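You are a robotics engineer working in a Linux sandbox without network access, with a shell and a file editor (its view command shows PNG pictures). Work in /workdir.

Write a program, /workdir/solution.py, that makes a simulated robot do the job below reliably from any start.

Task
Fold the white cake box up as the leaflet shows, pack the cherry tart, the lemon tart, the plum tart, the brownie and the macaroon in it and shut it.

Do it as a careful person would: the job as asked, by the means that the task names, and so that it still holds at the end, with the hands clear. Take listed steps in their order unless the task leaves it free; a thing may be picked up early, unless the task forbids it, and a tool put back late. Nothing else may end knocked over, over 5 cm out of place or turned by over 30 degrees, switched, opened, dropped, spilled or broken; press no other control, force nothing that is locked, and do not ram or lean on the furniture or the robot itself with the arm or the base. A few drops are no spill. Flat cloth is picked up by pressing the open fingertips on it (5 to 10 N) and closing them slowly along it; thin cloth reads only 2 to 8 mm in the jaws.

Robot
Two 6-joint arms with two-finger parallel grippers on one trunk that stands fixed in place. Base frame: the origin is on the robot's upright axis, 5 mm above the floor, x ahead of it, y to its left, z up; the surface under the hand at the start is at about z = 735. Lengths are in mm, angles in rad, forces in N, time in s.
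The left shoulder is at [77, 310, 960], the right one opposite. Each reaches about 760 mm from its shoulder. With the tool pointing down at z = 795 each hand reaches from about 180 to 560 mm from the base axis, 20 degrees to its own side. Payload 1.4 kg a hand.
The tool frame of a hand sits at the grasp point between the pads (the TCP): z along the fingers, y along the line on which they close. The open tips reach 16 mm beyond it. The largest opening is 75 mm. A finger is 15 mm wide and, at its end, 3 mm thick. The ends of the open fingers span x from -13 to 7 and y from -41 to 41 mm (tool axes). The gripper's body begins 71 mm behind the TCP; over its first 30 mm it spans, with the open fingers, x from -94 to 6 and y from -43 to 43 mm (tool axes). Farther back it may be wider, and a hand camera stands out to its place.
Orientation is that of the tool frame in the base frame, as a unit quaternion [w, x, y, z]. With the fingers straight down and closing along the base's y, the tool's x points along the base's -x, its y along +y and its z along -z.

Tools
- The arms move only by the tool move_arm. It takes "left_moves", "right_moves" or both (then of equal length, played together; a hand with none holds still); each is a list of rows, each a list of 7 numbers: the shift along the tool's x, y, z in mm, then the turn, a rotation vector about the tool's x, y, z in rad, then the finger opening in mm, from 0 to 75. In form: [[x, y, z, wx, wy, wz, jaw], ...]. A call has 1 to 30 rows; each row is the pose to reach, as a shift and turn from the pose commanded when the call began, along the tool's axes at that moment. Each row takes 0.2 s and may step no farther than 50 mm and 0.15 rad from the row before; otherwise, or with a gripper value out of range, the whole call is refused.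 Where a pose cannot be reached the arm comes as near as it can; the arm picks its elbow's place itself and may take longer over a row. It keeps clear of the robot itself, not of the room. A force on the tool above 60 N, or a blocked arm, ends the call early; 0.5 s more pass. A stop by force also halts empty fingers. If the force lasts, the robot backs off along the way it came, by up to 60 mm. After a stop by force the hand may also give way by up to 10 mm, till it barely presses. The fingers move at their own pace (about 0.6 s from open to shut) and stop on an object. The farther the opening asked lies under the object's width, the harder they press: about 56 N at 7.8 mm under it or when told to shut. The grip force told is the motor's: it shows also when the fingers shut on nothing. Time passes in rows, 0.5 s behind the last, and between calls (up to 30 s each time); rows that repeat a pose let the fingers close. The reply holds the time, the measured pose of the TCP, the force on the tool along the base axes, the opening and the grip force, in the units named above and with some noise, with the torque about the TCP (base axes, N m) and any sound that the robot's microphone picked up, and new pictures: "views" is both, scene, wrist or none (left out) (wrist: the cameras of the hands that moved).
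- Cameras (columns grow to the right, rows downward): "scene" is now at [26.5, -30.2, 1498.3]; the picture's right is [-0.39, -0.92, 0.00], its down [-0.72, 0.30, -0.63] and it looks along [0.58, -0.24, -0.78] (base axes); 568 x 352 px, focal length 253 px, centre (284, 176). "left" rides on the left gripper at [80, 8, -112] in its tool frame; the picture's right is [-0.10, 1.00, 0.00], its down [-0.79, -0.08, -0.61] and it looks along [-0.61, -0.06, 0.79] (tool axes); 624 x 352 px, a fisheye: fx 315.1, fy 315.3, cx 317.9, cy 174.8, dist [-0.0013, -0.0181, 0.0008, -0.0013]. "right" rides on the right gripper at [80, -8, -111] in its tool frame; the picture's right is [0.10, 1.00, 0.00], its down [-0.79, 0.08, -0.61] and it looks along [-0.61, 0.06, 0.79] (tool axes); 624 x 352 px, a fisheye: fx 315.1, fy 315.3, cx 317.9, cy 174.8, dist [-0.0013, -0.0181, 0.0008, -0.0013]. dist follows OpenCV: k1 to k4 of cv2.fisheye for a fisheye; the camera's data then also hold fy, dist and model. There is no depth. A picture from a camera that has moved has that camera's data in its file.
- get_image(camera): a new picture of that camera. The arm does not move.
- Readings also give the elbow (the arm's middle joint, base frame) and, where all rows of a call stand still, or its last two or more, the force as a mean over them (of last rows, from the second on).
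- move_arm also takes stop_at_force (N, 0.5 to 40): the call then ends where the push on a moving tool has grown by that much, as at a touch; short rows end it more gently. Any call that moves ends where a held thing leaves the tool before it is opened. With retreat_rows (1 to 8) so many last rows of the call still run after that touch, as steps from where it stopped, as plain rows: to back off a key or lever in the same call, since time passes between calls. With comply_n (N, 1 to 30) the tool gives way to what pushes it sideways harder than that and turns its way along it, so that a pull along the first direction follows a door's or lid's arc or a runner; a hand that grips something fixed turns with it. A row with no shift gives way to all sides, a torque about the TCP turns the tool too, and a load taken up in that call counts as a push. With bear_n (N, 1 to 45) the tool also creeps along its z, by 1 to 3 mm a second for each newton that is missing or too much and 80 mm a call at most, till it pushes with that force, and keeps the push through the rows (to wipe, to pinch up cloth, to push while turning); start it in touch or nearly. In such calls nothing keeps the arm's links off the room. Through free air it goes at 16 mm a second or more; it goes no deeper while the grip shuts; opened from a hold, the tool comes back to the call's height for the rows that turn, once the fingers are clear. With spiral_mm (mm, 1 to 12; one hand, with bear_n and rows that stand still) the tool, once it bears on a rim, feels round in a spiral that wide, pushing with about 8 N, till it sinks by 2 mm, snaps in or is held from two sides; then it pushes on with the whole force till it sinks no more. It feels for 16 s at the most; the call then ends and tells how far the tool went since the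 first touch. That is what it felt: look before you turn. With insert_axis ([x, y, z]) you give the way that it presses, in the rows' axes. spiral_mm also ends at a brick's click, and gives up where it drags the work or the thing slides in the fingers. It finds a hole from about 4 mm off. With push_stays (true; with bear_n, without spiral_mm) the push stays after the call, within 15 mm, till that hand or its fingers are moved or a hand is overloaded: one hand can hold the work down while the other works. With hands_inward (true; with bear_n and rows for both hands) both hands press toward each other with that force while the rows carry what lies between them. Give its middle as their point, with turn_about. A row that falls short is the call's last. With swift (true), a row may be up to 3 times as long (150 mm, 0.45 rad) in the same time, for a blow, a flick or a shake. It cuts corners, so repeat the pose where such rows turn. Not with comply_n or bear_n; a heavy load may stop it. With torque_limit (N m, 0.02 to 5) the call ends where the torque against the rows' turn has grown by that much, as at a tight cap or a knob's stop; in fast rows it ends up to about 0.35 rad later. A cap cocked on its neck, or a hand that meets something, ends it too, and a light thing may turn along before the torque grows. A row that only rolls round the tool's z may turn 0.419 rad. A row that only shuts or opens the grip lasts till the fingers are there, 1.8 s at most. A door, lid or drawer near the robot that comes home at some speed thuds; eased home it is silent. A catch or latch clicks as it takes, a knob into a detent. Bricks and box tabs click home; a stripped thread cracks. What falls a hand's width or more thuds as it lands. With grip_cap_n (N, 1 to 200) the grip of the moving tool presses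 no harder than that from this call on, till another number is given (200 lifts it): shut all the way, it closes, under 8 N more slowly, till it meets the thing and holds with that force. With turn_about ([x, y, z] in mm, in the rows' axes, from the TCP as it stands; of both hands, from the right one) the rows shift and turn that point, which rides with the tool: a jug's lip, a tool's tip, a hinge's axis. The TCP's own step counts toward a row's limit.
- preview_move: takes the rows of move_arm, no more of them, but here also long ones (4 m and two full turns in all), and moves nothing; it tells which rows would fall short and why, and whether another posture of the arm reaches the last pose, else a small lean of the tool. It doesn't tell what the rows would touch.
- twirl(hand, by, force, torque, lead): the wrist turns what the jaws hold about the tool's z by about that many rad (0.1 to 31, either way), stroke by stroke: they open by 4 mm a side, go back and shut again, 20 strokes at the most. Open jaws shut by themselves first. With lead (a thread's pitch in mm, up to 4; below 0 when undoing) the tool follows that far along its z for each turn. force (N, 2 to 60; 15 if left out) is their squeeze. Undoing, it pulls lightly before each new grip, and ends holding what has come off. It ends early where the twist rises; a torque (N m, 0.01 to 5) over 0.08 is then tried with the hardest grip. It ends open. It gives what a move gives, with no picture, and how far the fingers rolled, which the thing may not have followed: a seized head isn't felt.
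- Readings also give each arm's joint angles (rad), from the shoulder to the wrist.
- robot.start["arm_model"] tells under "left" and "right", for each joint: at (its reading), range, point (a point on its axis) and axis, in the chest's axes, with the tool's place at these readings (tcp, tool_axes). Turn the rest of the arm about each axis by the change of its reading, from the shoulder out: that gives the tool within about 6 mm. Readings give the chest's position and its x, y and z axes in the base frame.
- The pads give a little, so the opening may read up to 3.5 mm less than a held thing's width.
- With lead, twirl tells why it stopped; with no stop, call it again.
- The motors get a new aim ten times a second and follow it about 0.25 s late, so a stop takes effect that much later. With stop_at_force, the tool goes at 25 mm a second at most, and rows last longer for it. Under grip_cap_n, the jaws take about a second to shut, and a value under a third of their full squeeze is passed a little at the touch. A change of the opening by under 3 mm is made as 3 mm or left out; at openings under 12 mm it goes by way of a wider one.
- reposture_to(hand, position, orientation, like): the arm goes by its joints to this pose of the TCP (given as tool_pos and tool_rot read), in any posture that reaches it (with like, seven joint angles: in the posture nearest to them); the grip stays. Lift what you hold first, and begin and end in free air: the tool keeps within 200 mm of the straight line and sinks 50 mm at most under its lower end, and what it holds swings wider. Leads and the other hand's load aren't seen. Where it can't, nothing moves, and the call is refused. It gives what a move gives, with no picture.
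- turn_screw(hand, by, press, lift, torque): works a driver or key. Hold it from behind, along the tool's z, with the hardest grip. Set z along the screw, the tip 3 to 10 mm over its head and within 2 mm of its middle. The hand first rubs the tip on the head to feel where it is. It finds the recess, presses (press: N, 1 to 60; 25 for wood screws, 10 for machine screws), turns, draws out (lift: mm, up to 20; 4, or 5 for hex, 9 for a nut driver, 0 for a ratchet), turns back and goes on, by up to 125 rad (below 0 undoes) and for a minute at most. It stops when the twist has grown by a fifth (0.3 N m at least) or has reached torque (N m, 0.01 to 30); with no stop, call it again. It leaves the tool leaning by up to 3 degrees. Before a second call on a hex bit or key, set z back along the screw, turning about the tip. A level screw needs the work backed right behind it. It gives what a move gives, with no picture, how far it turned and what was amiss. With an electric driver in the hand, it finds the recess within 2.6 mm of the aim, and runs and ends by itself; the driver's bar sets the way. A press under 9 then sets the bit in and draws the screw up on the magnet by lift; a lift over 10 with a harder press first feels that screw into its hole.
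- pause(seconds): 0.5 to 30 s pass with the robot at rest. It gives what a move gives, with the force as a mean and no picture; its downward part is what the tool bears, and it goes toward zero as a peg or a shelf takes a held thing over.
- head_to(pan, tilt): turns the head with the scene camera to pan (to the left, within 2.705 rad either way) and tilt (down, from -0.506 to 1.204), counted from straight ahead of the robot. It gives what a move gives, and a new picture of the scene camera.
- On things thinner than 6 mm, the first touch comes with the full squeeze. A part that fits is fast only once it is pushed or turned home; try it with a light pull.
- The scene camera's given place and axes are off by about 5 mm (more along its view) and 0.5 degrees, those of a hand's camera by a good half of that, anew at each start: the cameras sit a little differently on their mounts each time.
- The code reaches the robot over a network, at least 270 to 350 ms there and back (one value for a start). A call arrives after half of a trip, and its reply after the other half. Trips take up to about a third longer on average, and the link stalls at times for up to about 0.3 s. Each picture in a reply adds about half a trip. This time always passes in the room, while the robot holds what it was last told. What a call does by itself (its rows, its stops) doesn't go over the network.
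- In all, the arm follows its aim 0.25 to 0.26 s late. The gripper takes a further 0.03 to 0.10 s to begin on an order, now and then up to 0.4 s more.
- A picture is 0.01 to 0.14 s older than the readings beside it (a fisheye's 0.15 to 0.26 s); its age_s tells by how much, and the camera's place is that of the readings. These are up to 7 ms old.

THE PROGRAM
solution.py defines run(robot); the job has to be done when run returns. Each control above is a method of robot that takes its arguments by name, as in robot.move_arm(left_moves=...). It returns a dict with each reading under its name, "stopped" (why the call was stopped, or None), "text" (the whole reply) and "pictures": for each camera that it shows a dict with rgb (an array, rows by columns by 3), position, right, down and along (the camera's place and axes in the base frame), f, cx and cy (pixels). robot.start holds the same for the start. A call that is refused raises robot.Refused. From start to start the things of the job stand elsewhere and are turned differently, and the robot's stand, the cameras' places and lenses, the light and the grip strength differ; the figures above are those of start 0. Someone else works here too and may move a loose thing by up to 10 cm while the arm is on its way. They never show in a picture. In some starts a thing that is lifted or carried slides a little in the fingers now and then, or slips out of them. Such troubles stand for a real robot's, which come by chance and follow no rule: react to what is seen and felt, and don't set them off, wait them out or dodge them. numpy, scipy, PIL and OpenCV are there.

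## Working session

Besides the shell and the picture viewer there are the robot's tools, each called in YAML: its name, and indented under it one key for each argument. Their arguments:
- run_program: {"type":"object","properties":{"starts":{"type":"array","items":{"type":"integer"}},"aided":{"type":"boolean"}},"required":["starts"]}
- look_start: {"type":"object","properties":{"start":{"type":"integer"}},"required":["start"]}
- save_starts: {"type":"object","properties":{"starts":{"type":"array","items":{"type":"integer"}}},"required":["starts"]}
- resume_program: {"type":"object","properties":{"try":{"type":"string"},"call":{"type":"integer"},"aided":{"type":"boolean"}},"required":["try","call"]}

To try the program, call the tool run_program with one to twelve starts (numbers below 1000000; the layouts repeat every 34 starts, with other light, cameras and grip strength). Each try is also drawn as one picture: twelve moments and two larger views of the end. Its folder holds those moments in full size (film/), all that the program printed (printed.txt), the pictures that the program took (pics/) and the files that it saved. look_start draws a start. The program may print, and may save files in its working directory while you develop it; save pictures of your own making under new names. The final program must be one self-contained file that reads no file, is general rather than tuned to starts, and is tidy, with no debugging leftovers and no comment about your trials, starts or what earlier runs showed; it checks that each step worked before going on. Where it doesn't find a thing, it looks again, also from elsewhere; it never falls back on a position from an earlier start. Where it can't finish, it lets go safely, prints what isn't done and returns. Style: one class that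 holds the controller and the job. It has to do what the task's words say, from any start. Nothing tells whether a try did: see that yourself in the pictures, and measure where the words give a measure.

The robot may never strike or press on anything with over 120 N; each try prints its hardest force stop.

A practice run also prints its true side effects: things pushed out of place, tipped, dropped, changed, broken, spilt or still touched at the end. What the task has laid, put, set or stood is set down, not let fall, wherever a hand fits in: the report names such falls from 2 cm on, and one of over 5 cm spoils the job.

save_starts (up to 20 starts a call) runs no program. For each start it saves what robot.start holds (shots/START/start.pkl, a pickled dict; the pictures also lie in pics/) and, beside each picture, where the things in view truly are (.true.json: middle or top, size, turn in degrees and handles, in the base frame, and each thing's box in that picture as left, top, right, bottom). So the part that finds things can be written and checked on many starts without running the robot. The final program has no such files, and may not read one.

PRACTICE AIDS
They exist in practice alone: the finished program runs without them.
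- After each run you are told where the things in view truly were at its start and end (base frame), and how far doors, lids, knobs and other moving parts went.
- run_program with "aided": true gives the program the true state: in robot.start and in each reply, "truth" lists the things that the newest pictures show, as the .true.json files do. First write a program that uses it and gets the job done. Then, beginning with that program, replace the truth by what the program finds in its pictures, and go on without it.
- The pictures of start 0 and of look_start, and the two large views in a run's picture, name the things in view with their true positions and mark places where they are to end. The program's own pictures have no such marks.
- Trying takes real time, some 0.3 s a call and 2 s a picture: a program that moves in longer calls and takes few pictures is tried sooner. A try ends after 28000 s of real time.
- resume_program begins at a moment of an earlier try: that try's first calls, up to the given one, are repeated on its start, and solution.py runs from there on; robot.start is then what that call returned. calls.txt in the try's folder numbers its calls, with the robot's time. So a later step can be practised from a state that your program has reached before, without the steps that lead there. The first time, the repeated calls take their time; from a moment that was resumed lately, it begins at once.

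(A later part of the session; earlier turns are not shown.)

```bash
cd /workdir && cp dev/exp.py dev/exp_pack.py && cat > dev/exp.py <<'E'
def exp(s):
    Dev.quiet=True; sync(s); h='right'; go=partial(goh,s,h)
    if FAKE(s): s.loosen(back=(35,1),lid=(0,1))
    horn=lambda ds,dz,lean=25: tipway(s.crease('front',0),1,10,-1,(12+ds,37.5+dz),lean,55)
    r=s.travel('left',horn(8,30).pose,55,hold=2,views='wrist'); sync(s,r)
    goh(s,'left','horn',horn(8,0),horn(-1,0)); where(s,'left',s.crease('front'),'horn')
    q=partial(pushway,s,Stance(h,-1,0,15)); b,l=s.angle('back'),s.angle('lid')
    K=np.array([(b,l,130,-60),(75,15,110,-60),(88,47,110,-50),(90,62,118,-42),(90,70,124,-38),(90,77,128,-35),(90,84,132,-32)])
    go('touch',q(*K[0],off=5))
    for a,c in zip(K,K[1:]): go(f'arc {c[0]+c[1]}',*[q(*x) for x in np.linspace(a,c,6)])
    go('press',q(*K[-1],f=2)); where(s,'left',s.crease('front'),'horn')
    go('press',q(*K[-1],f=4)); where(s,'left',s.crease('front'),'horn')
    goh(s,'left','out',horn(-10,18),horn(-50,60))
    go('press',q(90,90,135,-30,f=8))
    go('off',q(90,90,135,-30),q(90,90,135,-30,off=80),hold=10)
E
dev/mk.sh dev/exp.py runs/042_start5 199 && python3 dev/fake.py 5 | cut -c1-100 | tail -18
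```

```text
201 horn off [ 0. -0. -0.] F [-0.   1.5 -1.7] back=35 lid=0 flap=87 wingL=87 wingR=86 bearL=90 bearR
201 horn: out [-39.3  15.2] in [10.6 38.4] w 55.0 g 0.0 F [ 0.   1.5 -1.7]  box[420, -64, 751] y180 
202 touch off [ 0. -0. -0.] F [ 0.2 -0.8  1.2] back=35 lid=0 flap=87 wingL=87 wingR=86 bearL=90 bear
203 arc 90.0 off [ 0. -0. -0.] F [ 0.2 -0.8  1.2] back=35 lid=0 flap=87 wingL=87 wingR=86 bearL=90 b
204 arc 135.0 off [ 0. -0. -0.] F [ 0.2 -0.8  1.2] back=35 lid=0 flap=87 wingL=87 wingR=86 bearL=90 
205 arc 152.0 off [ 0. -0. -0.] F [ 0.2 -0.8  1.2] back=35 lid=0 flap=87 wingL=87 wingR=86 bearL=90 
206 arc 160.0 off [-0.  0. -0.] F [ 0.2 -0.8  1.2] back=35 lid=0 flap=87 wingL=87 wingR=86 bearL=90 
207 arc 167.0 off [-0.3 -0.1  0.1] F [ 0.2 -0.8  1.2] back=35 lid=0 flap=87 wingL=87 wingR=86 bearL=
208 arc 174.0 off [-0.  0. -0.] F [ 0.2 -0.8  1.2] back=35 lid=0 flap=87 wingL=87 wingR=86 bearL=90 
209 press off [ 1.4  1.7 -1.8] F [ 0.2 -0.8  1.2] back=35 lid=0 flap=87 wingL=87 wingR=86 bearL=90 b
209 horn: out [-39.3  15.2] in [10.6 38.4] w 55.0 g 0.0 F [ 0.   1.5 -1.7]  box[420, -64, 751] y180 
210 press off [ 6.   5.8 -8.2] F [ 0.2 -0.8  1.2] back=35 lid=0 flap=87 wingL=87 wingR=86 bearL=90 b
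210 horn: out [-39.3  15.2] in [10.6 38.4] w 55.0 g 0.0 F [ 0.   1.5 -1.7]  box[420, -64, 751] y180 
211 out off [-0.1  0.   0. ] F [-0.   1.5 -1.7] back=35 lid=0 flap=87 wingL=87 wingR=86 bearL=90 bea
212 press off [ 23.2  23.6 -35.5] F [ 0.2 -0.8  1.2] back=35 lid=0 flap=87 wingL=87 wingR=86 bearL=9
213 off off [ 0.1 -0.1 -0. ] F [ 0.2 -0.8  1.2] back=35 lid=0 flap=87 wingL=87 wingR=86 bearL=90 bea
== start 5 time 778
```

resume_program:
  try: "042_start5"
  call: 199
  aided: true

```text
start 5: the program ran to its end; ended at 783 s after 14 calls; force stops 0; side effects: cake box flap is still touched; picture: runs/043_start5/film.png
truly, at the start (base frame, mm): white cake box middle [427.0, -176.0, 751.0], turned -161.0 degrees; cherry tart middle [368.0, 200.0, 773.0], turned 180.0 degrees; white cake box inside top [427.0, -177.0, 753.0], turned -161.0 degrees; lemon tart middle [448.0, 199.0, 773.0], turned -143.0 degrees; plum tart middle [528.0, 198.0, 773.0], turned -106.0 degrees; brownie middle [403.0, 125.0, 774.0], turned -172.0 degrees; macaroon middle [493.0, 124.0, 774.0], turned 180.0 degrees; white cake box right front ear middle [281.0, -111.0, 751.0], turned to 0.0 degrees (shut 90.0, open 0.0); white cake box wall top middle [384.0, -52.0, 751.0], turned to -0.0 degrees (shut 90.0, open 0.0); white cake box inner wall middle [376.0, -30.0, 751.0], turned to 0.0 degrees (shut 90.0, open 0.0); white cake box front wall middle [392.0, -74.0, 751.0], turned to -0.0 degrees (shut 90.0, open 0.0); white cake box right side middle [316.0, -214.0, 751.0], turned to 0.0 degrees (shut 90.0, open 0.0); white cake box right back ear middle [351.0, -315.0, 751.0], turned to 0.0 degrees (shut 90.0, open 0.0); white cake box left front ear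 middle [502.0, -35.0, 751.0], turned to 0.0 degrees (shut 90.0, open 0.0); white cake box back wall middle [462.0, -277.0, 751.0], turned to -0.0 degrees (shut 90.0, open 0.0); white cake box left side middle [537.0, -138.0, 751.0], turned to 0.0 degrees (shut 90.0, open 0.0)
truly, at the end (base frame, mm): white cake box middle [421.0, -9.0, 751.0], turned -179.0 degrees; white cake box inside top [421.0, -11.0, 753.0], turned -179.0 degrees; lemon tart middle [414.0, 185.0, 773.0], turned -137.0 degrees; plum tart middle [475.0, 16.0, 764.0], turned -125.0 degrees; brownie middle [420.0, 16.0, 765.0], turned 161.0 degrees; macaroon middle [365.0, 13.0, 765.0], turned 160.0 degrees; white cake box lid flap middle [420.0, 74.0, 843.0], turned to -5.3 degrees (shut 90.0, open 0.0); white cake box wall top middle [420.0, 75.0, 793.0], turned to 83.1 degrees (shut 90.0, open 0.0); white cake box lid middle [421.0, -20.0, 815.0], turned to 78.2 degrees (shut 90.0, open 0.0); white cake box front wall middle [420.0, 78.0, 772.0], turned to 89.3 degrees (shut 90.0, open 0.0); white cake box inner wall middle [420.0, 71.0, 773.0], turned to 95.8 degrees (shut 90.0, open 0.0); white cake box right front ear middle [349.0, 74.0, 772.0], turned to 89.5 degrees (shut 90.0, open 0.0); cooling board middle [448.0, 163.0, 756.0], turned -90.0 degrees; white cake box right lid wing middle [328.0, -14.0, 800.0], turned to 87.3 degrees (shut 90.0, open 0.0); white cake box left lid wing middle [514.0, -12.0, 800.0], turned to 87.0 degrees (shut 90.0, open 0.0); white cake box back wall middle [421.0, -97.0, 772.0], turned to 85.9 degrees (shut 90.0, open 0.0)
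truly, parts that move: white cake box right front ear turns from 90 (shut) to 0 (open) degrees: 0 at the start, 0 to 89.5 on the way, 89.5 at the end; white cake box wall top turns from 90 (shut) to 0 (open) degrees: -0 at the start, -0 to 83.1 on the way, 83.1 at the end; white cake box inner wall turns from 90 (shut) to 0 (open) degrees: 0 at the start, 0 to 96 on the way, 95.8 at the end; white cake box front wall turns from 90 (shut) to 0 (open) degrees: -0 at the start, -0 to 89.3 on the way, 89.3 at the end; white cake box right side turns from 90 (shut) to 0 (open) degrees: 0 at the start, 0 to 89.5 on the way, 89.5 at the end; white cake box right back ear turns from 90 (shut) to 0 (open) degrees: 0 at the start, 0 to 93.8 on the way, 89.3 at the end; white cake box left front ear turns from 90 (shut) to 0 (open) degrees: 0 at the start, 0 to 0 on the way, 0 at the end; white cake box back wall turns from 90 (shut) to 0 (open) degrees: -0 at the start, -0 to 91.2 on the way, 85.9 at the end
   fit [116.8 145. ] box [419.7 -64.1 749.2] 179.9
201 horn off [ 0.5 -0.4 -1.9] F [-2.7  2.  -1. ] back=35 lid=0 flap=87 wingL=87 wingR=86 bearL=90 bearR=92 box[420, -64, 751] y180 t0
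201 horn: out [-39.2  13.5] in [ 9.7 36.2] w 53.9 g 0.1 F [ 2.7  2.  -1. ] front=89 top=83 inner=96 back=35 flap=87 fearR=90 wingR=86 wingL=87 box[420, -64, 751] y180 t0
202 touch off [ 1.6  0.6 -1.3] F [-4.6  3.9 -1.9] back=35 lid=0 flap=87 wingL=87 wingR=86 bearL=90 bearR=92 box[420, -64, 751] y180 t0
203 arc 90.0 off [ 0.2  1.9 -1.6] F [-2.9  1.5 -1.4] back=68 lid=4 flap=87 wingL=87 wingR=86 bearL=90 bearR=92 box[422, -26, 751] y178 t0
204 arc 135.0 off [-1.   4.3 -0.6] F [1.3 2.3 0.9] back=91 lid=22 flap=87 wingL=87 wingR=86 bearL=90 bearR=92 box[423, -25, 751] y179 t0
205 arc 152.0 off [-2.3  3.1  3.7] F [3.3 2.6 1.6] back=91 lid=45 flap=87 wingL=87 wingR=86 bearL=90 bearR=92 box[423, -24, 751] y179 t0
206 arc 160.0 off [-6.4  4.4 15.3] F [3.9 6.9 6.7] back=91 lid=46 flap=90 wingL=87 wingR=86 bearL=90 bearR=92 box[427, -14, 751] y178 t0
207 arc 167.0 off [-10.1   1.9  27.8] F [ 0.   7.4 11.6] back=91 lid=46 flap=98 wingL=87 wingR=86 bearL=90 bearR=92 box[430, -3, 751] y179 t0
208 arc 174.0 off [-12.2   6.1  42.3] F [ 3.5 12.5 18.5] back=91 lid=45 flap=100 wingL=87 wingR=86 bearL=90 bearR=92 box[433, -1, 751] y180 t0
209 press off [-11.9   6.1  41.9] F [ 3.8 12.6 21.4] back=91 lid=45 flap=100 wingL=87 wingR=86 bearL=90 bearR=92 box[433, -1, 751] y180 t0
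209 horn: out [-61.4   9.2] in [-10.6  29.4] w 54.7 g 0.0 F [ 3.5 -5.7 -3.2] front=89 top=83 inner=96 back=91 lid=45 flap=100 fearR=90 wingR=86 wingL=87 box[433, -1, 751] y180 t0
210 press off [-11.6   6.   41.4] F [ 3.1 13.2 23.1] back=91 lid=45 flap=100 wingL=87 wingR=86 bearL=90 bearR=92 box[433, -1, 751] y180 t0
210 horn: out [-61.5   9.2] in [-10.9  29.3] w 54.6 g 0.1 F [ 3.3 -4.8 -2.8] front=89 top=83 inner=96 back=91 lid=45 flap=100 fearR=90 wingR=86 wingL=87 box[433, -1, 751] y180 t0
211 out off [  6.8  -7.9 -10.4] F [ 1.2 -0.5 -3.6] back=91 lid=74 flap=-54 wingL=87 wingR=86 bearL=90 bearR=94 box[428, -9, 751] y-178 t0
212 press off [-4.8  2.2  0.5] F [-1.5  1.1 10.4] back=87 lid=94 flap=-55 wingL=87 wingR=87 bearL=90 bearR=89 box[425, -12, 751] y-179 t0
213 off off [ 1.   1.9 -1.8] F [ 2.4  1.2 -1.3] back=86 lid=78 flap=-5 wingL=87 wingR=87 bearL=90 bearR=89 box[421, -9, 751] y-179 t0
```

```bash
cd /workdir && python3 - <<'E'
t=open('dev/exp.py').read()
t=t.replace("horn=lambda ds,dz,lean=25: tipway(s.crease('front',0),1,10,-1,(12+ds,37.5+dz),lean,55)","horn=lambda ds,dz,jaw=18: tipway(s.crease('front',0),1,10,-1,(13+ds,38+dz),31,jaw)")
t=t.replace("horn(8,30).pose,55","horn(8,30,40).pose,40").replace("horn(8,0),horn(-1,0))","horn(9,3,40),horn(0,0),hold=3,grip=4)")
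t=t.replace("horn(-10,18),horn(-50,60)","horn(-10,18,24),horn(-70,50,24)")
open('dev/exp.py','w').write(t)
E
dev/mk.sh dev/exp.py runs/042_start5 199 && python3 dev/fake.py 5 | cut -c1-100 | tail -2
```

```text
213 off off [ 0.1 -0.1 -0. ] F [ 0.2 -0.8  1.2] back=35 lid=0 flap=87 wingL=87 wingR=86 bearL=90 bea
== start 5 time 779
```

resume_program:
  try: "042_start5"
  call: 199
  aided: true

```text
start 5: the program ran to its end; ended at 784 s after 14 calls; force stops 0; side effects: cake box lid is still touched; picture: runs/044_start5/film.png
truly, at the start (base frame, mm): white cake box middle [427.0, -176.0, 751.0], turned -161.0 degrees; cherry tart middle [368.0, 200.0, 773.0], turned 180.0 degrees; white cake box inside top [427.0, -177.0, 753.0], turned -161.0 degrees; lemon tart middle [448.0, 199.0, 773.0], turned -143.0 degrees; plum tart middle [528.0, 198.0, 773.0], turned -106.0 degrees; brownie middle [403.0, 125.0, 774.0], turned -172.0 degrees; macaroon middle [493.0, 124.0, 774.0], turned 180.0 degrees; white cake box right front ear middle [281.0, -111.0, 751.0], turned to 0.0 degrees (shut 90.0, open 0.0); white cake box wall top middle [384.0, -52.0, 751.0], turned to -0.0 degrees (shut 90.0, open 0.0); white cake box inner wall middle [376.0, -30.0, 751.0], turned to 0.0 degrees (shut 90.0, open 0.0); white cake box front wall middle [392.0, -74.0, 751.0], turned to -0.0 degrees (shut 90.0, open 0.0); white cake box right side middle [316.0, -214.0, 751.0], turned to 0.0 degrees (shut 90.0, open 0.0); white cake box right back ear middle [351.0, -315.0, 751.0], turned to 0.0 degrees (shut 90.0, open 0.0); white cake box left front ear middle [502.0, -35.0, 751.0], turned to 0.0 degrees (shut 90.0, open 0.0); white cake box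 back wall middle [462.0, -277.0, 751.0], turned to -0.0 degrees (shut 90.0, open 0.0); white cake box left side middle [537.0, -138.0, 751.0], turned to 0.0 degrees (shut 90.0, open 0.0)
truly, at the end (base frame, mm): white cake box middle [418.0, -41.0, 751.0], turned -177.0 degrees; lemon tart middle [414.0, 185.0, 773.0], turned -137.0 degrees; macaroon middle [362.0, -19.0, 765.0], turned 162.0 degrees; white cake box lid flap middle [416.0, 12.0, 868.0], turned to 87.1 degrees (shut 90.0, open 0.0); white cake box lid middle [419.0, -66.0, 836.0], turned to 65.9 degrees (shut 90.0, open 0.0); white cake box wall top middle [415.0, 42.0, 793.0], turned to 83.0 degrees (shut 90.0, open 0.0); white cake box front wall middle [414.0, 45.0, 772.0], turned to 89.3 degrees (shut 90.0, open 0.0); white cake box inner wall middle [415.0, 38.0, 773.0], turned to 96.0 degrees (shut 90.0, open 0.0); white cake box right lid wing middle [326.0, -59.0, 825.0], turned to 87.3 degrees (shut 90.0, open 0.0); cooling board middle [448.0, 162.0, 756.0], turned -90.0 degrees; white cake box right front ear middle [344.0, 39.0, 772.0], turned to 89.5 degrees (shut 90.0, open 0.0); white cake box right side middle [322.0, -46.0, 772.0], turned to 89.3 degrees (shut 90.0, open 0.0); white cake box left side middle [515.0, -37.0, 772.0], turned to 89.4 degrees (shut 90.0, open 0.0); white cake box back wall middle [422.0, -131.0, 772.0], turned to 81.1 degrees (shut 90.0, open 0.0); white cake box right back ear middle [349.0, -128.0, 772.0], turned to 88.8 degrees (shut 90.0, open 0.0); box leaflet middle [795.0, -166.0, 883.0], turned -76.0 degrees
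truly, parts that move: white cake box right front ear turns from 90 (shut) to 0 (open) degrees: 0 at the start, 0 to 89.5 on the way, 89.5 at the end; white cake box wall top turns from 90 (shut) to 0 (open) degrees: -0 at the start, -0 to 83 on the way, 83 at the end; white cake box inner wall turns from 90 (shut) to 0 (open) degrees: 0 at the start, 0 to 96 on the way, 96 at the end; white cake box front wall turns from 90 (shut) to 0 (open) degrees: -0 at the start, -0 to 89.3 on the way, 89.3 at the end; white cake box right side turns from 90 (shut) to 0 (open) degrees: 0 at the start, 0 to 89.3 on the way, 89.3 at the end; white cake box right back ear turns from 90 (shut) to 0 (open) degrees: 0 at the start, 0 to 91.9 on the way, 88.8 at the end; white cake box left front ear turns from 90 (shut) to 0 (open) degrees: 0 at the start, 0 to 0 on the way, 0 at the end; white cake box back wall turns from 90 (shut) to 0 (open) degrees: -0 at the start, -0 to 90.7 on the way, 81.1 at the end
   fit [108.7 132.8] box [419.9 -63.9 749.2] 180.0
201 horn off [-0.9  0.4  0.7] F [ 3.4 -0.8  0.3] back=35 lid=0 flap=87 wingL=87 wingR=86 bearL=90 bearR=92 box[420, -64, 751] y180 t0
201 horn: out [-3.4 29.8] in [13.7 40. ] w 19.9 g 0.1 F [-3.4 -0.8  0.3] front=89 top=83 inner=96 back=35 flap=87 sideR=89 fearR=90 wingR=86 wingL=87 box[420, -64, 751] y180 t0
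202 touch off [ 1.3 -0.4 -1.2] F [ 0.6 -0.3 -0.9] back=35 lid=0 flap=87 wingL=87 wingR=86 bearL=90 bearR=92 box[420, -64, 751] y180 t0
203 arc 90.0 off [ 0.9  1.9 -2.5] F [-3.4  1.7 -1.7] back=80 lid=6 flap=87 wingL=87 wingR=86 bearL=90 bearR=92 box[420, -62, 751] y179 t0
204 arc 135.0 off [-2.   3.2  0.6] F [-2.   2.5  1.6] back=91 lid=41 flap=87 wingL=87 wingR=86 bearL=90 bearR=92 box[420, -61, 752] y179 t0
205 arc 152.0 off [-2.   6.3 -2.8] F [0.5 2.5 0.8] back=91 lid=61 flap=87 wingL=87 wingR=86 bearL=90 bearR=92 box[420, -61, 751] y179 t0
206 arc 160.0 off [-1.8  6.7  0.4] F [1.5 2.6 0.7] back=91 lid=69 flap=87 wingL=87 wingR=86 bearL=90 bearR=92 box[420, -60, 751] y180 t0
207 arc 167.0 off [-6.2  4.4 10. ] F [0.2 3.7 5.4] back=91 lid=70 flap=92 wingL=87 wingR=86 bearL=90 bearR=92 box[425, -51, 751] y-178 t0
208 arc 174.0 off [-7.7  1.9  8.6] F [-0.2  2.   3.4] back=91 lid=80 flap=109 wingL=87 wingR=87 bearL=90 bearR=92 box[427, -47, 751] y-178 t0
209 press off [-7.   2.2  4.9] F [0.9 1.1 4.6] back=90 lid=82 flap=110 wingL=87 wingR=87 bearL=90 bearR=92 box[427, -47, 751] y-178 t0
209 horn: out [-14.4  24.9] in [ 0.6 32.8] w 16.9 g 0.1 F [ 1.3 -1.3 -0.7] front=89 top=83 inner=96 back=90 lid=82 flap=110 sideR=89 fearR=90 wingR=87 wingL=87 box[427, -47, 751] y-178 t0
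210 press off [-4.5  2.7  1.3] F [-1.3  1.   4.3] back=90 lid=83 flap=112 wingL=87 wingR=87 bearL=90 bearR=92 box[425, -48, 751] y-178 t0
210 horn: out [-13.8  25.1] in [ 1. 33.] w 16.8 g 0.2 F [ 1.2 -2.   0.5] front=89 top=83 inner=96 back=90 lid=83 flap=112 sideR=89 fearR=90 wingR=87 wingL=87 box[425, -48, 751] y-178 t0
211 out off [-0.1 -1.2 -2.7] F [-3.3  1.6 -1.8] back=90 lid=87 flap=93 wingL=87 wingR=87 bearL=90 bearR=92 box[418, -51, 751] y-177 t0
212 press off [ 6.3 10.1 -1.8] F [ 0.3  2.7 11.3] back=91 lid=92 flap=89 wingL=87 wingR=87 bearL=90 bearR=92 box[414, -52, 751] y-177 t0
213 off off [ 1.3  1.9 -1.8] F [-1.6 -0.5 -0.6] back=81 lid=66 flap=87 wingL=87 wingR=87 bearL=90 bearR=89 box[418, -41, 751] y-177 t0
```

```bash
cd /workdir && cp dev/exp.py dev/exp_horn.py && python3 - <<'E'
L=open('dev/exp_lift.py').read(); P=open('dev/exp_pack.py').read()
L=L.replace("def exp(s):","def lift(s):").replace("((0,15),(15,30),(30,65))","((0,58),)").replace("linspace(65,30,5)","linspace(58,30,5)")
P=P.replace("def exp(s):","def pack(s):").replace("""        r=s.move(left=[g(p,0,hd,66)],speed=80""","""        t=s.truth[name]; p[:2]=t['centre'][:2]; hd=(t['yaw']-135)%90+135 if name=='brownie' else 180
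        r=s.move(left=[g(p,60,hd,66),g(p,0,hd,66)],speed=80""").replace("grip=4","grip=2.5").replace("hold=6","hold=8")
S='''
def shut(s):
    sync(s); h='right'; go=partial(goh,s,h); gl=partial(goh,s,'left')
    if FAKE(s): s.loosen(back=(35,1),lid=(0,1))
    F=s.crease('front',0)
    fork=lambda sz,jaw=31,force=(0,0),lean=35: tipway(F,1,8,1,sz,lean,jaw,force)
    r=s.travel('left',fork((-32,60)).pose,31,hold=2,views='wrist'); sync(s,r); F=s.crease('front',0)
    gl('post',fork((-32,6)),fork((-30,0))._replace(speed=30),fork((-30,1.5),force=(0,-15)),grip=200); where(s,'left',F,'post')
    B=s.crease('back',0); b,l=s.angle('back'),s.angle('lid')
    up=lambda p,lean=60,force=(0,0): tipway(B,-1,12,-1,(-p[0],p[1]),lean,75,force)
    low=lambda p,lean=60,force=(0,0): tipway(B,-1,12,1,(-p[0],p[1]),lean,75,force)
    go('touch',up(190*E(b-8)))
    go('arc',*[up(r*E(a)) for r,a in np.linspace((190,b-8),(170,62),6)],*[up(r*E(a)) for r,a in np.linspace((170,62),(80,90),6)])
    go('over',low((18,8),force=(1.5,0)),low((4,5),force=(2,-1.5)),low((4,2),force=(2,-4))._replace(speed=30),low((4,2),force=(2,-18))); where(s,h,B,'back')
    gl('up',fork((-32,4)),fork((-34,60)),fork((-25,112))); sync(s); print('ready',s.ncall)
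def tuck(s):
    sync(s); gl=partial(goh,s,'left'); F=s.crease('front',0); B=s.crease('back',0)
    fork=lambda sz,jaw=31,force=(0,0),lean=35: tipway(F,1,8,1,sz,lean,jaw,force)
    def L(phi,f,r=24): return np.array([173,42.5])+163*D(phi)+r*D(phi-f)+1.5*D(phi-f+90)
    def g(tag,*w,**k): gl(tag,*w,**k); where(s,'left',F,'   ')
    f=s.angle('flap')
    g('land',*[fork(L(p,f)-[2,0]) for p in (40,32,24,17)])
    g('push',fork(L(17,85),force=(2,-.5)),fork((17,64),force=(4,-1)))
    g('down',fork((17,47),force=(4,-1)))
    g('in',fork((6,47),18),hold=4)
    g('home',fork((-8,38),34),fork((-9,24),36),fork((-9,21),36,force=(0,-3)))
    g('off',fork((-10,24),36),fork((-50,90),36),hold=5)
    w=s.goal['right']; goh(s,'right','off',Way(w.pose),Way(pose(p=s.box()[:3,:3]@[0,30,80])@w.pose),hold=10)
def exp(s):
    Dev.quiet=True; sync(s); h='right'
    fold(s,'flap',112,55); print('creased',s.ncall)
    if FAKE(s): s.x[CREASE['flap']]=60
    shift(s,'right',(420,-70),180,1,8)
    s.travel(h,wingway(s,'wingR',1,35,0,30,45).pose,30)
    hold(s,'left',(-25,-25),axes(s,-30,(10,-30)),20)
    lift(s); pack(s); shut(s); tuck(s)
'''
open('dev/exp.py','w').write(L+P+S)
t=open('dev/dbg.py').read()
t=t.replace("*[1,-1,1],s.tangles(),s.tbox())","*[1,-1,1],*([s.tangles(),s.tbox()] if tag.strip() else []))")
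open('dev/dbg.py','w').write(t)
E
dev/mk.sh dev/exp.py runs/038_start5 135 && python3 dev/fake.py 5 | cut -c1-100 | grep -v " off "
```

```text
flap choice (60, 0.0, Stance(hand='right', flip=-1, along=0, pitch=0))
135-137 flap plan 112 was None w 36.5625742982569 g 0.0 -> 61 box[403, -169, 752] y-158 t0
creased 137
141 shifted box[403, -169, 752] y-158 t0 
bearR 44.30217818399125
   w 8.0 
   
bearL 60.0
   w 8.0 
   
clear 60.0
released 158
-50 [176, 173, 183, 199, 206]
-60 [115, 130, 130, 145, 153]
-70 [22, 93, 78, 95, 103]
169 cherry tart 0.0 0.0 [368.0, 200.0, 773.0] [368. 200. 774.]
   down 0.0 [368.0, 200.0, 773.0] [ 450.  -106.   764.2] [-0.1, -1.2, -1.4]
   left [368.0, 200.0, 773.0] 0 box[403, -169, 752] y-158 t0
175 lemon tart 0.0 0.0 [448.0, 199.0, 773.0] [448. 199. 774.]
   down 0.0 [448.0, 199.0, 773.0] [ 390.  -106.   764.3] [-0.1, -1.2, -1.4]
   left [448.0, 199.0, 773.0] 0 box[403, -169, 752] y-158 t0
181 plum tart 0.0 0.0 [528.0, 198.0, 773.0] [528. 198. 774.]
   down 0.0 [528.0, 198.0, 773.0] [475.  -44.  764.2] [-0.1, -1.2, -1.4]
   left [528.0, 198.0, 773.0] 0 box[403, -169, 752] y-158 t0
187 brownie 0.0 0.0 [403.0, 125.0, 774.0] [403. 125. 774.]
   down 0.0 [403.0, 125.0, 774.0] [420.  -44.  764.3] [-0.1, -1.2, -1.4]
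   left [403.0, 125.0, 774.0] 0 box[403, -169, 752] y-158 t0
193 macaroon 0.0 0.0 [493.0, 124.0, 774.0] [493. 124. 774.]
   down 0.0 [493.0, 124.0, 774.0] [365.  -44.  764.3] [-0.1, -1.2, -1.4]
   left [493.0, 124.0, 774.0] 0 box[403, -169, 752] y-158 t0
packed 196
198 post: out [-73.2 -48.7] in [-44.7 -36.7] w 31.0 g 0.0 F [-0.1  1.2 -1.4]  box[403, -169, 752] y-
202 back: out [-35.1 -60.7] in [16.7 -7. ] w 75.0 g 0.0 F [-6.5 -0.7  0.1]  box[403, -169, 752] y-15
ready 203
204    : out [-9.4 89.8] in [ 16.  107.5] w 31.0 g 0.0 F [-0.1  1.2 -1.4]
205    : out [34.5 71.5] in [58.9 90.6] w 31.0 g 0.0 F [-0.1  1.2 -1.4]
206    : out [34.7 54.9] in [59.1 74. ] w 31.0 g 0.0 F [-0.1  1.2 -1.4]
207    : out [ 7.5 49. ] in [22.2 59.5] w 18.0 g 0.0 F [-0.1  1.2 -1.4]
208    : out [-16.4   9.4] in [13.8 29. ] w 36.0 g 0.0 F [-0.1  1.2 -1.4]
209    : out [-50.5  90.7] in [-21.  111.3] w 36.0 g 0.0 F [-0.1  1.2 -1.4]
== start 5 time 773
```

resume_program:
  try: "038_start5"
  call: 135
  aided: true

```text
start 5: the program ran to its end; ended at 789 s after 75 calls; force stops 0; side effects: none; picture: runs/045_start5/film.png
truly, at the start (base frame, mm): white cake box middle [427.0, -176.0, 751.0], turned -161.0 degrees; cherry tart middle [368.0, 200.0, 773.0], turned 180.0 degrees; white cake box inside top [427.0, -177.0, 753.0], turned -161.0 degrees; lemon tart middle [448.0, 199.0, 773.0], turned -143.0 degrees; plum tart middle [528.0, 198.0, 773.0], turned -106.0 degrees; brownie middle [403.0, 125.0, 774.0], turned -172.0 degrees; macaroon middle [493.0, 124.0, 774.0], turned 180.0 degrees; white cake box right front ear middle [281.0, -111.0, 751.0], turned to 0.0 degrees (shut 90.0, open 0.0); white cake box wall top middle [384.0, -52.0, 751.0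], turned to -0.0 degrees (shut 90.0, open 0.0); white cake box inner wall middle [376.0, -30.0, 751.0], turned to 0.0 degrees (shut 90.0, open 0.0); white cake box front wall middle [392.0, -74.0, 751.0], turned to -0.0 degrees (shut 90.0, open 0.0); white cake box right side middle [316.0, -214.0, 751.0], turned to 0.0 degrees (shut 90.0, open 0.0); white cake box right back ear middle [351.0, -315.0, 751.0], turned to 0.0 degrees (shut 90.0, open 0.0); white cake box left front ear middle [502.0, -35.0, 751.0], turned to 0.0 degrees (shut 90.0, open 0.0); white cake box back wall middle [462.0, -277.0, 751.0], turned to -0.0 degrees (shut 90.0, open 0.0); white cake box left side middle [537.0, -138.0, 751.0], turned to 0.0 degrees (shut 90.0, open 0.0)
truly, at the end (base frame, mm): white cake box middle [419.0, -66.0, 751.0], turned -179.0 degrees; cherry tart middle [451.0, -99.0, 764.0], turned 160.0 degrees; white cake box inside top [419.0, -67.0, 753.0], turned -179.0 degrees; lemon tart middle [414.0, 185.0, 773.0], turned -135.0 degrees; plum tart middle [473.0, -40.0, 764.0], turned -126.0 degrees; brownie middle [420.0, -39.0, 765.0], turned 161.0 degrees; macaroon middle [364.0, -41.0, 765.0], turned 161.0 degrees; white cake box wall top middle [418.0, 18.0, 793.0], turned to 83.5 degrees (shut 90.0, open 0.0); white cake box front wall middle [418.0, 21.0, 772.0], turned to 89.3 degrees (shut 90.0, open 0.0); white cake box inner wall middle [418.0, 14.0, 773.0], turned to 95.4 degrees (shut 90.0, open 0.0); white cake box back wall middle [420.0, -173.0, 752.0], turned to 2.7 degrees (shut 90.0, open 0.0); white cake box right front ear middle [347.0, 17.0, 772.0], turned to 89.5 degrees (shut 90.0, open 0.0); white cake box right back ear middle [346.0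, -149.0, 772.0], turned to 92.0 degrees (shut 90.0, open 0.0); white cake box left back ear middle [493.0, -148.0, 772.0], turned to 90.6 degrees (shut 90.0, open 0.0); white cake box lid middle [421.0, -275.0, 757.0], turned to -0.5 degrees (shut 90.0, open 0.0); cooling board middle [448.0, 162.0, 756.0], turned -90.0 degrees
truly, parts that move: white cake box right front ear turns from 90 (shut) to 0 (open) degrees: 0 at the start, 0 to 89.5 on the way, 89.5 at the end; white cake box wall top turns from 90 (shut) to 0 (open) degrees: -0 at the start, -0 to 83.5 on the way, 83.5 at the end; white cake box inner wall turns from 90 (shut) to 0 (open) degrees: 0 at the start, 0 to 97.5 on the way, 95.4 at the end; white cake box front wall turns from 90 (shut) to 0 (open) degrees: -0 at the start, -0 to 89.5 on the way, 89.3 at the end; white cake box right side turns from 90 (shut) to 0 (open) degrees: 0 at the start, 0 to 89.1 on the way, 89.1 at the end; white cake box right back ear turns from 90 (shut) to 0 (open) degrees: 0 at the start, 0 to 172 on the way, 92 at the end; white cake box left front ear turns from 90 (shut) to 0 (open) degrees: 0 at the start, 0 to 89.5 on the way, 89.5 at the end; white cake box back wall turns from 90 (shut) to 0 (open) degrees: -0 at the start, -0.1 to 50.1 on the way, 2.7 at the end
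.0, -47.0, 766.0] [364.  -46.  764.3] [-1.9, 1.9, 2.0]
   left [365.0, -47.0, 765.0] 0 box[419, -72, 751] y-180 t0
packed 196
198 post off [ 3.  -3.5 -7.7] F [ 0.  -1.1 15.7] back=12 lid=-2 flap=65 wingL=87 wingR=86 bearL=91 bearR=92 box[419, -72, 751] y-180 t0
198 post: out [-34.7  -5.4] in [-8.8 11.4] w 30.9 g 0.2 F [-0.  -1.1 15.7] front=89 top=84 inner=96 back=12 lid=-2 flap=65 sideR=89 wingR=86 wingL=87 box[419, -72, 751] y-180 t0
199 touch off [-4.4 -5.8 54.4] F [ 4.1 -0.9 15.3] back=4 lid=-5 flap=1 wingL=87 wingR=86 bearL=91 bearR=92 box[419, -69, 751] y-180 t0
201 arc off [ 1.6  0.6 -3.5] F [ 3.5 -1.2  0.7] back=7 lid=-3 flap=1 wingL=87 wingR=86 bearL=91 bearR=92 box[419, -66, 751] y-179 t0
202 over off [ 3.1  2.9 -1.1] F [-0.4  4.9 20.7] back=-0 lid=0 flap=1 wingL=87 wingR=86 bearL=91 bearR=92 box[419, -66, 751] y-179 t0
202 back: out [-7.8  2.1] in [29.3 65.4] w 73.4 g 0.0 F [-0.4 -4.9 20.7] front=89 top=84 inner=96 sideR=89 bearR=92 bearL=91 box[419, -66, 751] y-179 t0
203 up off [ 1.9  0.4 -1.9] F [ 1.9  0.2 -0.7] back=0 lid=0 flap=1 wingL=87 wingR=86 bearL=91 bearR=92 box[419, -66, 751] y-179 t0
ready 203
204 land off [-0.4 -0.3 -2.1] F [-0.9  0.7  0.1] back=0 lid=0 flap=1 wingL=87 wingR=86 bearL=91 bearR=92 box[419, -66, 751] y-179 t0
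204    : out [-8.7 96.5] in [ 17.5 114.8] w 31.9 g 0.0 F [0.9 0.7 0.1]
205 push off [ 2.8 16.9  8.4] F [ 2.4 -3.1 -0.1] back=0 lid=0 flap=1 wingL=87 wingR=86 bearL=91 bearR=92 box[419, -66, 751] y-179 t0
205    : out [34.2 72.7] in [59.4 92.2] w 31.9 g 0.0 F [-2.4 -3.1 -0.1]
206 down off [ 1.2 17.1  7.6] F [0.3 0.4 0.5] back=0 lid=0 flap=1 wingL=87 wingR=86 bearL=91 bearR=92 box[419, -66, 751] y-179 t0
206    : out [34.5 54.8] in [59.6 74.5] w 31.9 g 0.0 F [-0.3  0.4  0.5]
207 in off [ 1.6 -0.4 -3.4] F [-3.3  1.1 -1.4] back=0 lid=0 flap=1 wingL=87 wingR=86 bearL=91 bearR=92 box[419, -66, 751] y-179 t0
207    : out [ 5.3 44.3] in [19.9 54.6] w 17.9 g 0.0 F [ 3.3  1.1 -1.4]
208 home off [  5.3  -5.  -12.7] F [0.7 0.3 1. ] back=-0 lid=0 flap=1 wingL=87 wingR=86 bearL=91 bearR=92 box[419, -66, 751] y-179 t0
208    : out [-15.4   9.1] in [15.  28.9] w 36.3 g 0.6 F [-0.7  0.3  1. ]
209 off off [-0.6  0.9 -1.3] F [-2.5  0.9 -0.2] back=-0 lid=0 flap=1 wingL=87 wingR=86 bearL=91 bearR=92 box[419, -66, 751] y-179 t0
209    : out [-49.8  89.3] in [-19.9 109.9] w 36.3 g 0.0 F [ 2.5  0.9 -0.2]
210 off off [ 0.4 -0.3 -0.3] F [ 0.5 -0.3  0.2] back=3 lid=-0 flap=1 wingL=87 wingR=86 bearL=91 bearR=92 box[419, -66, 751] y-179 t0
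```

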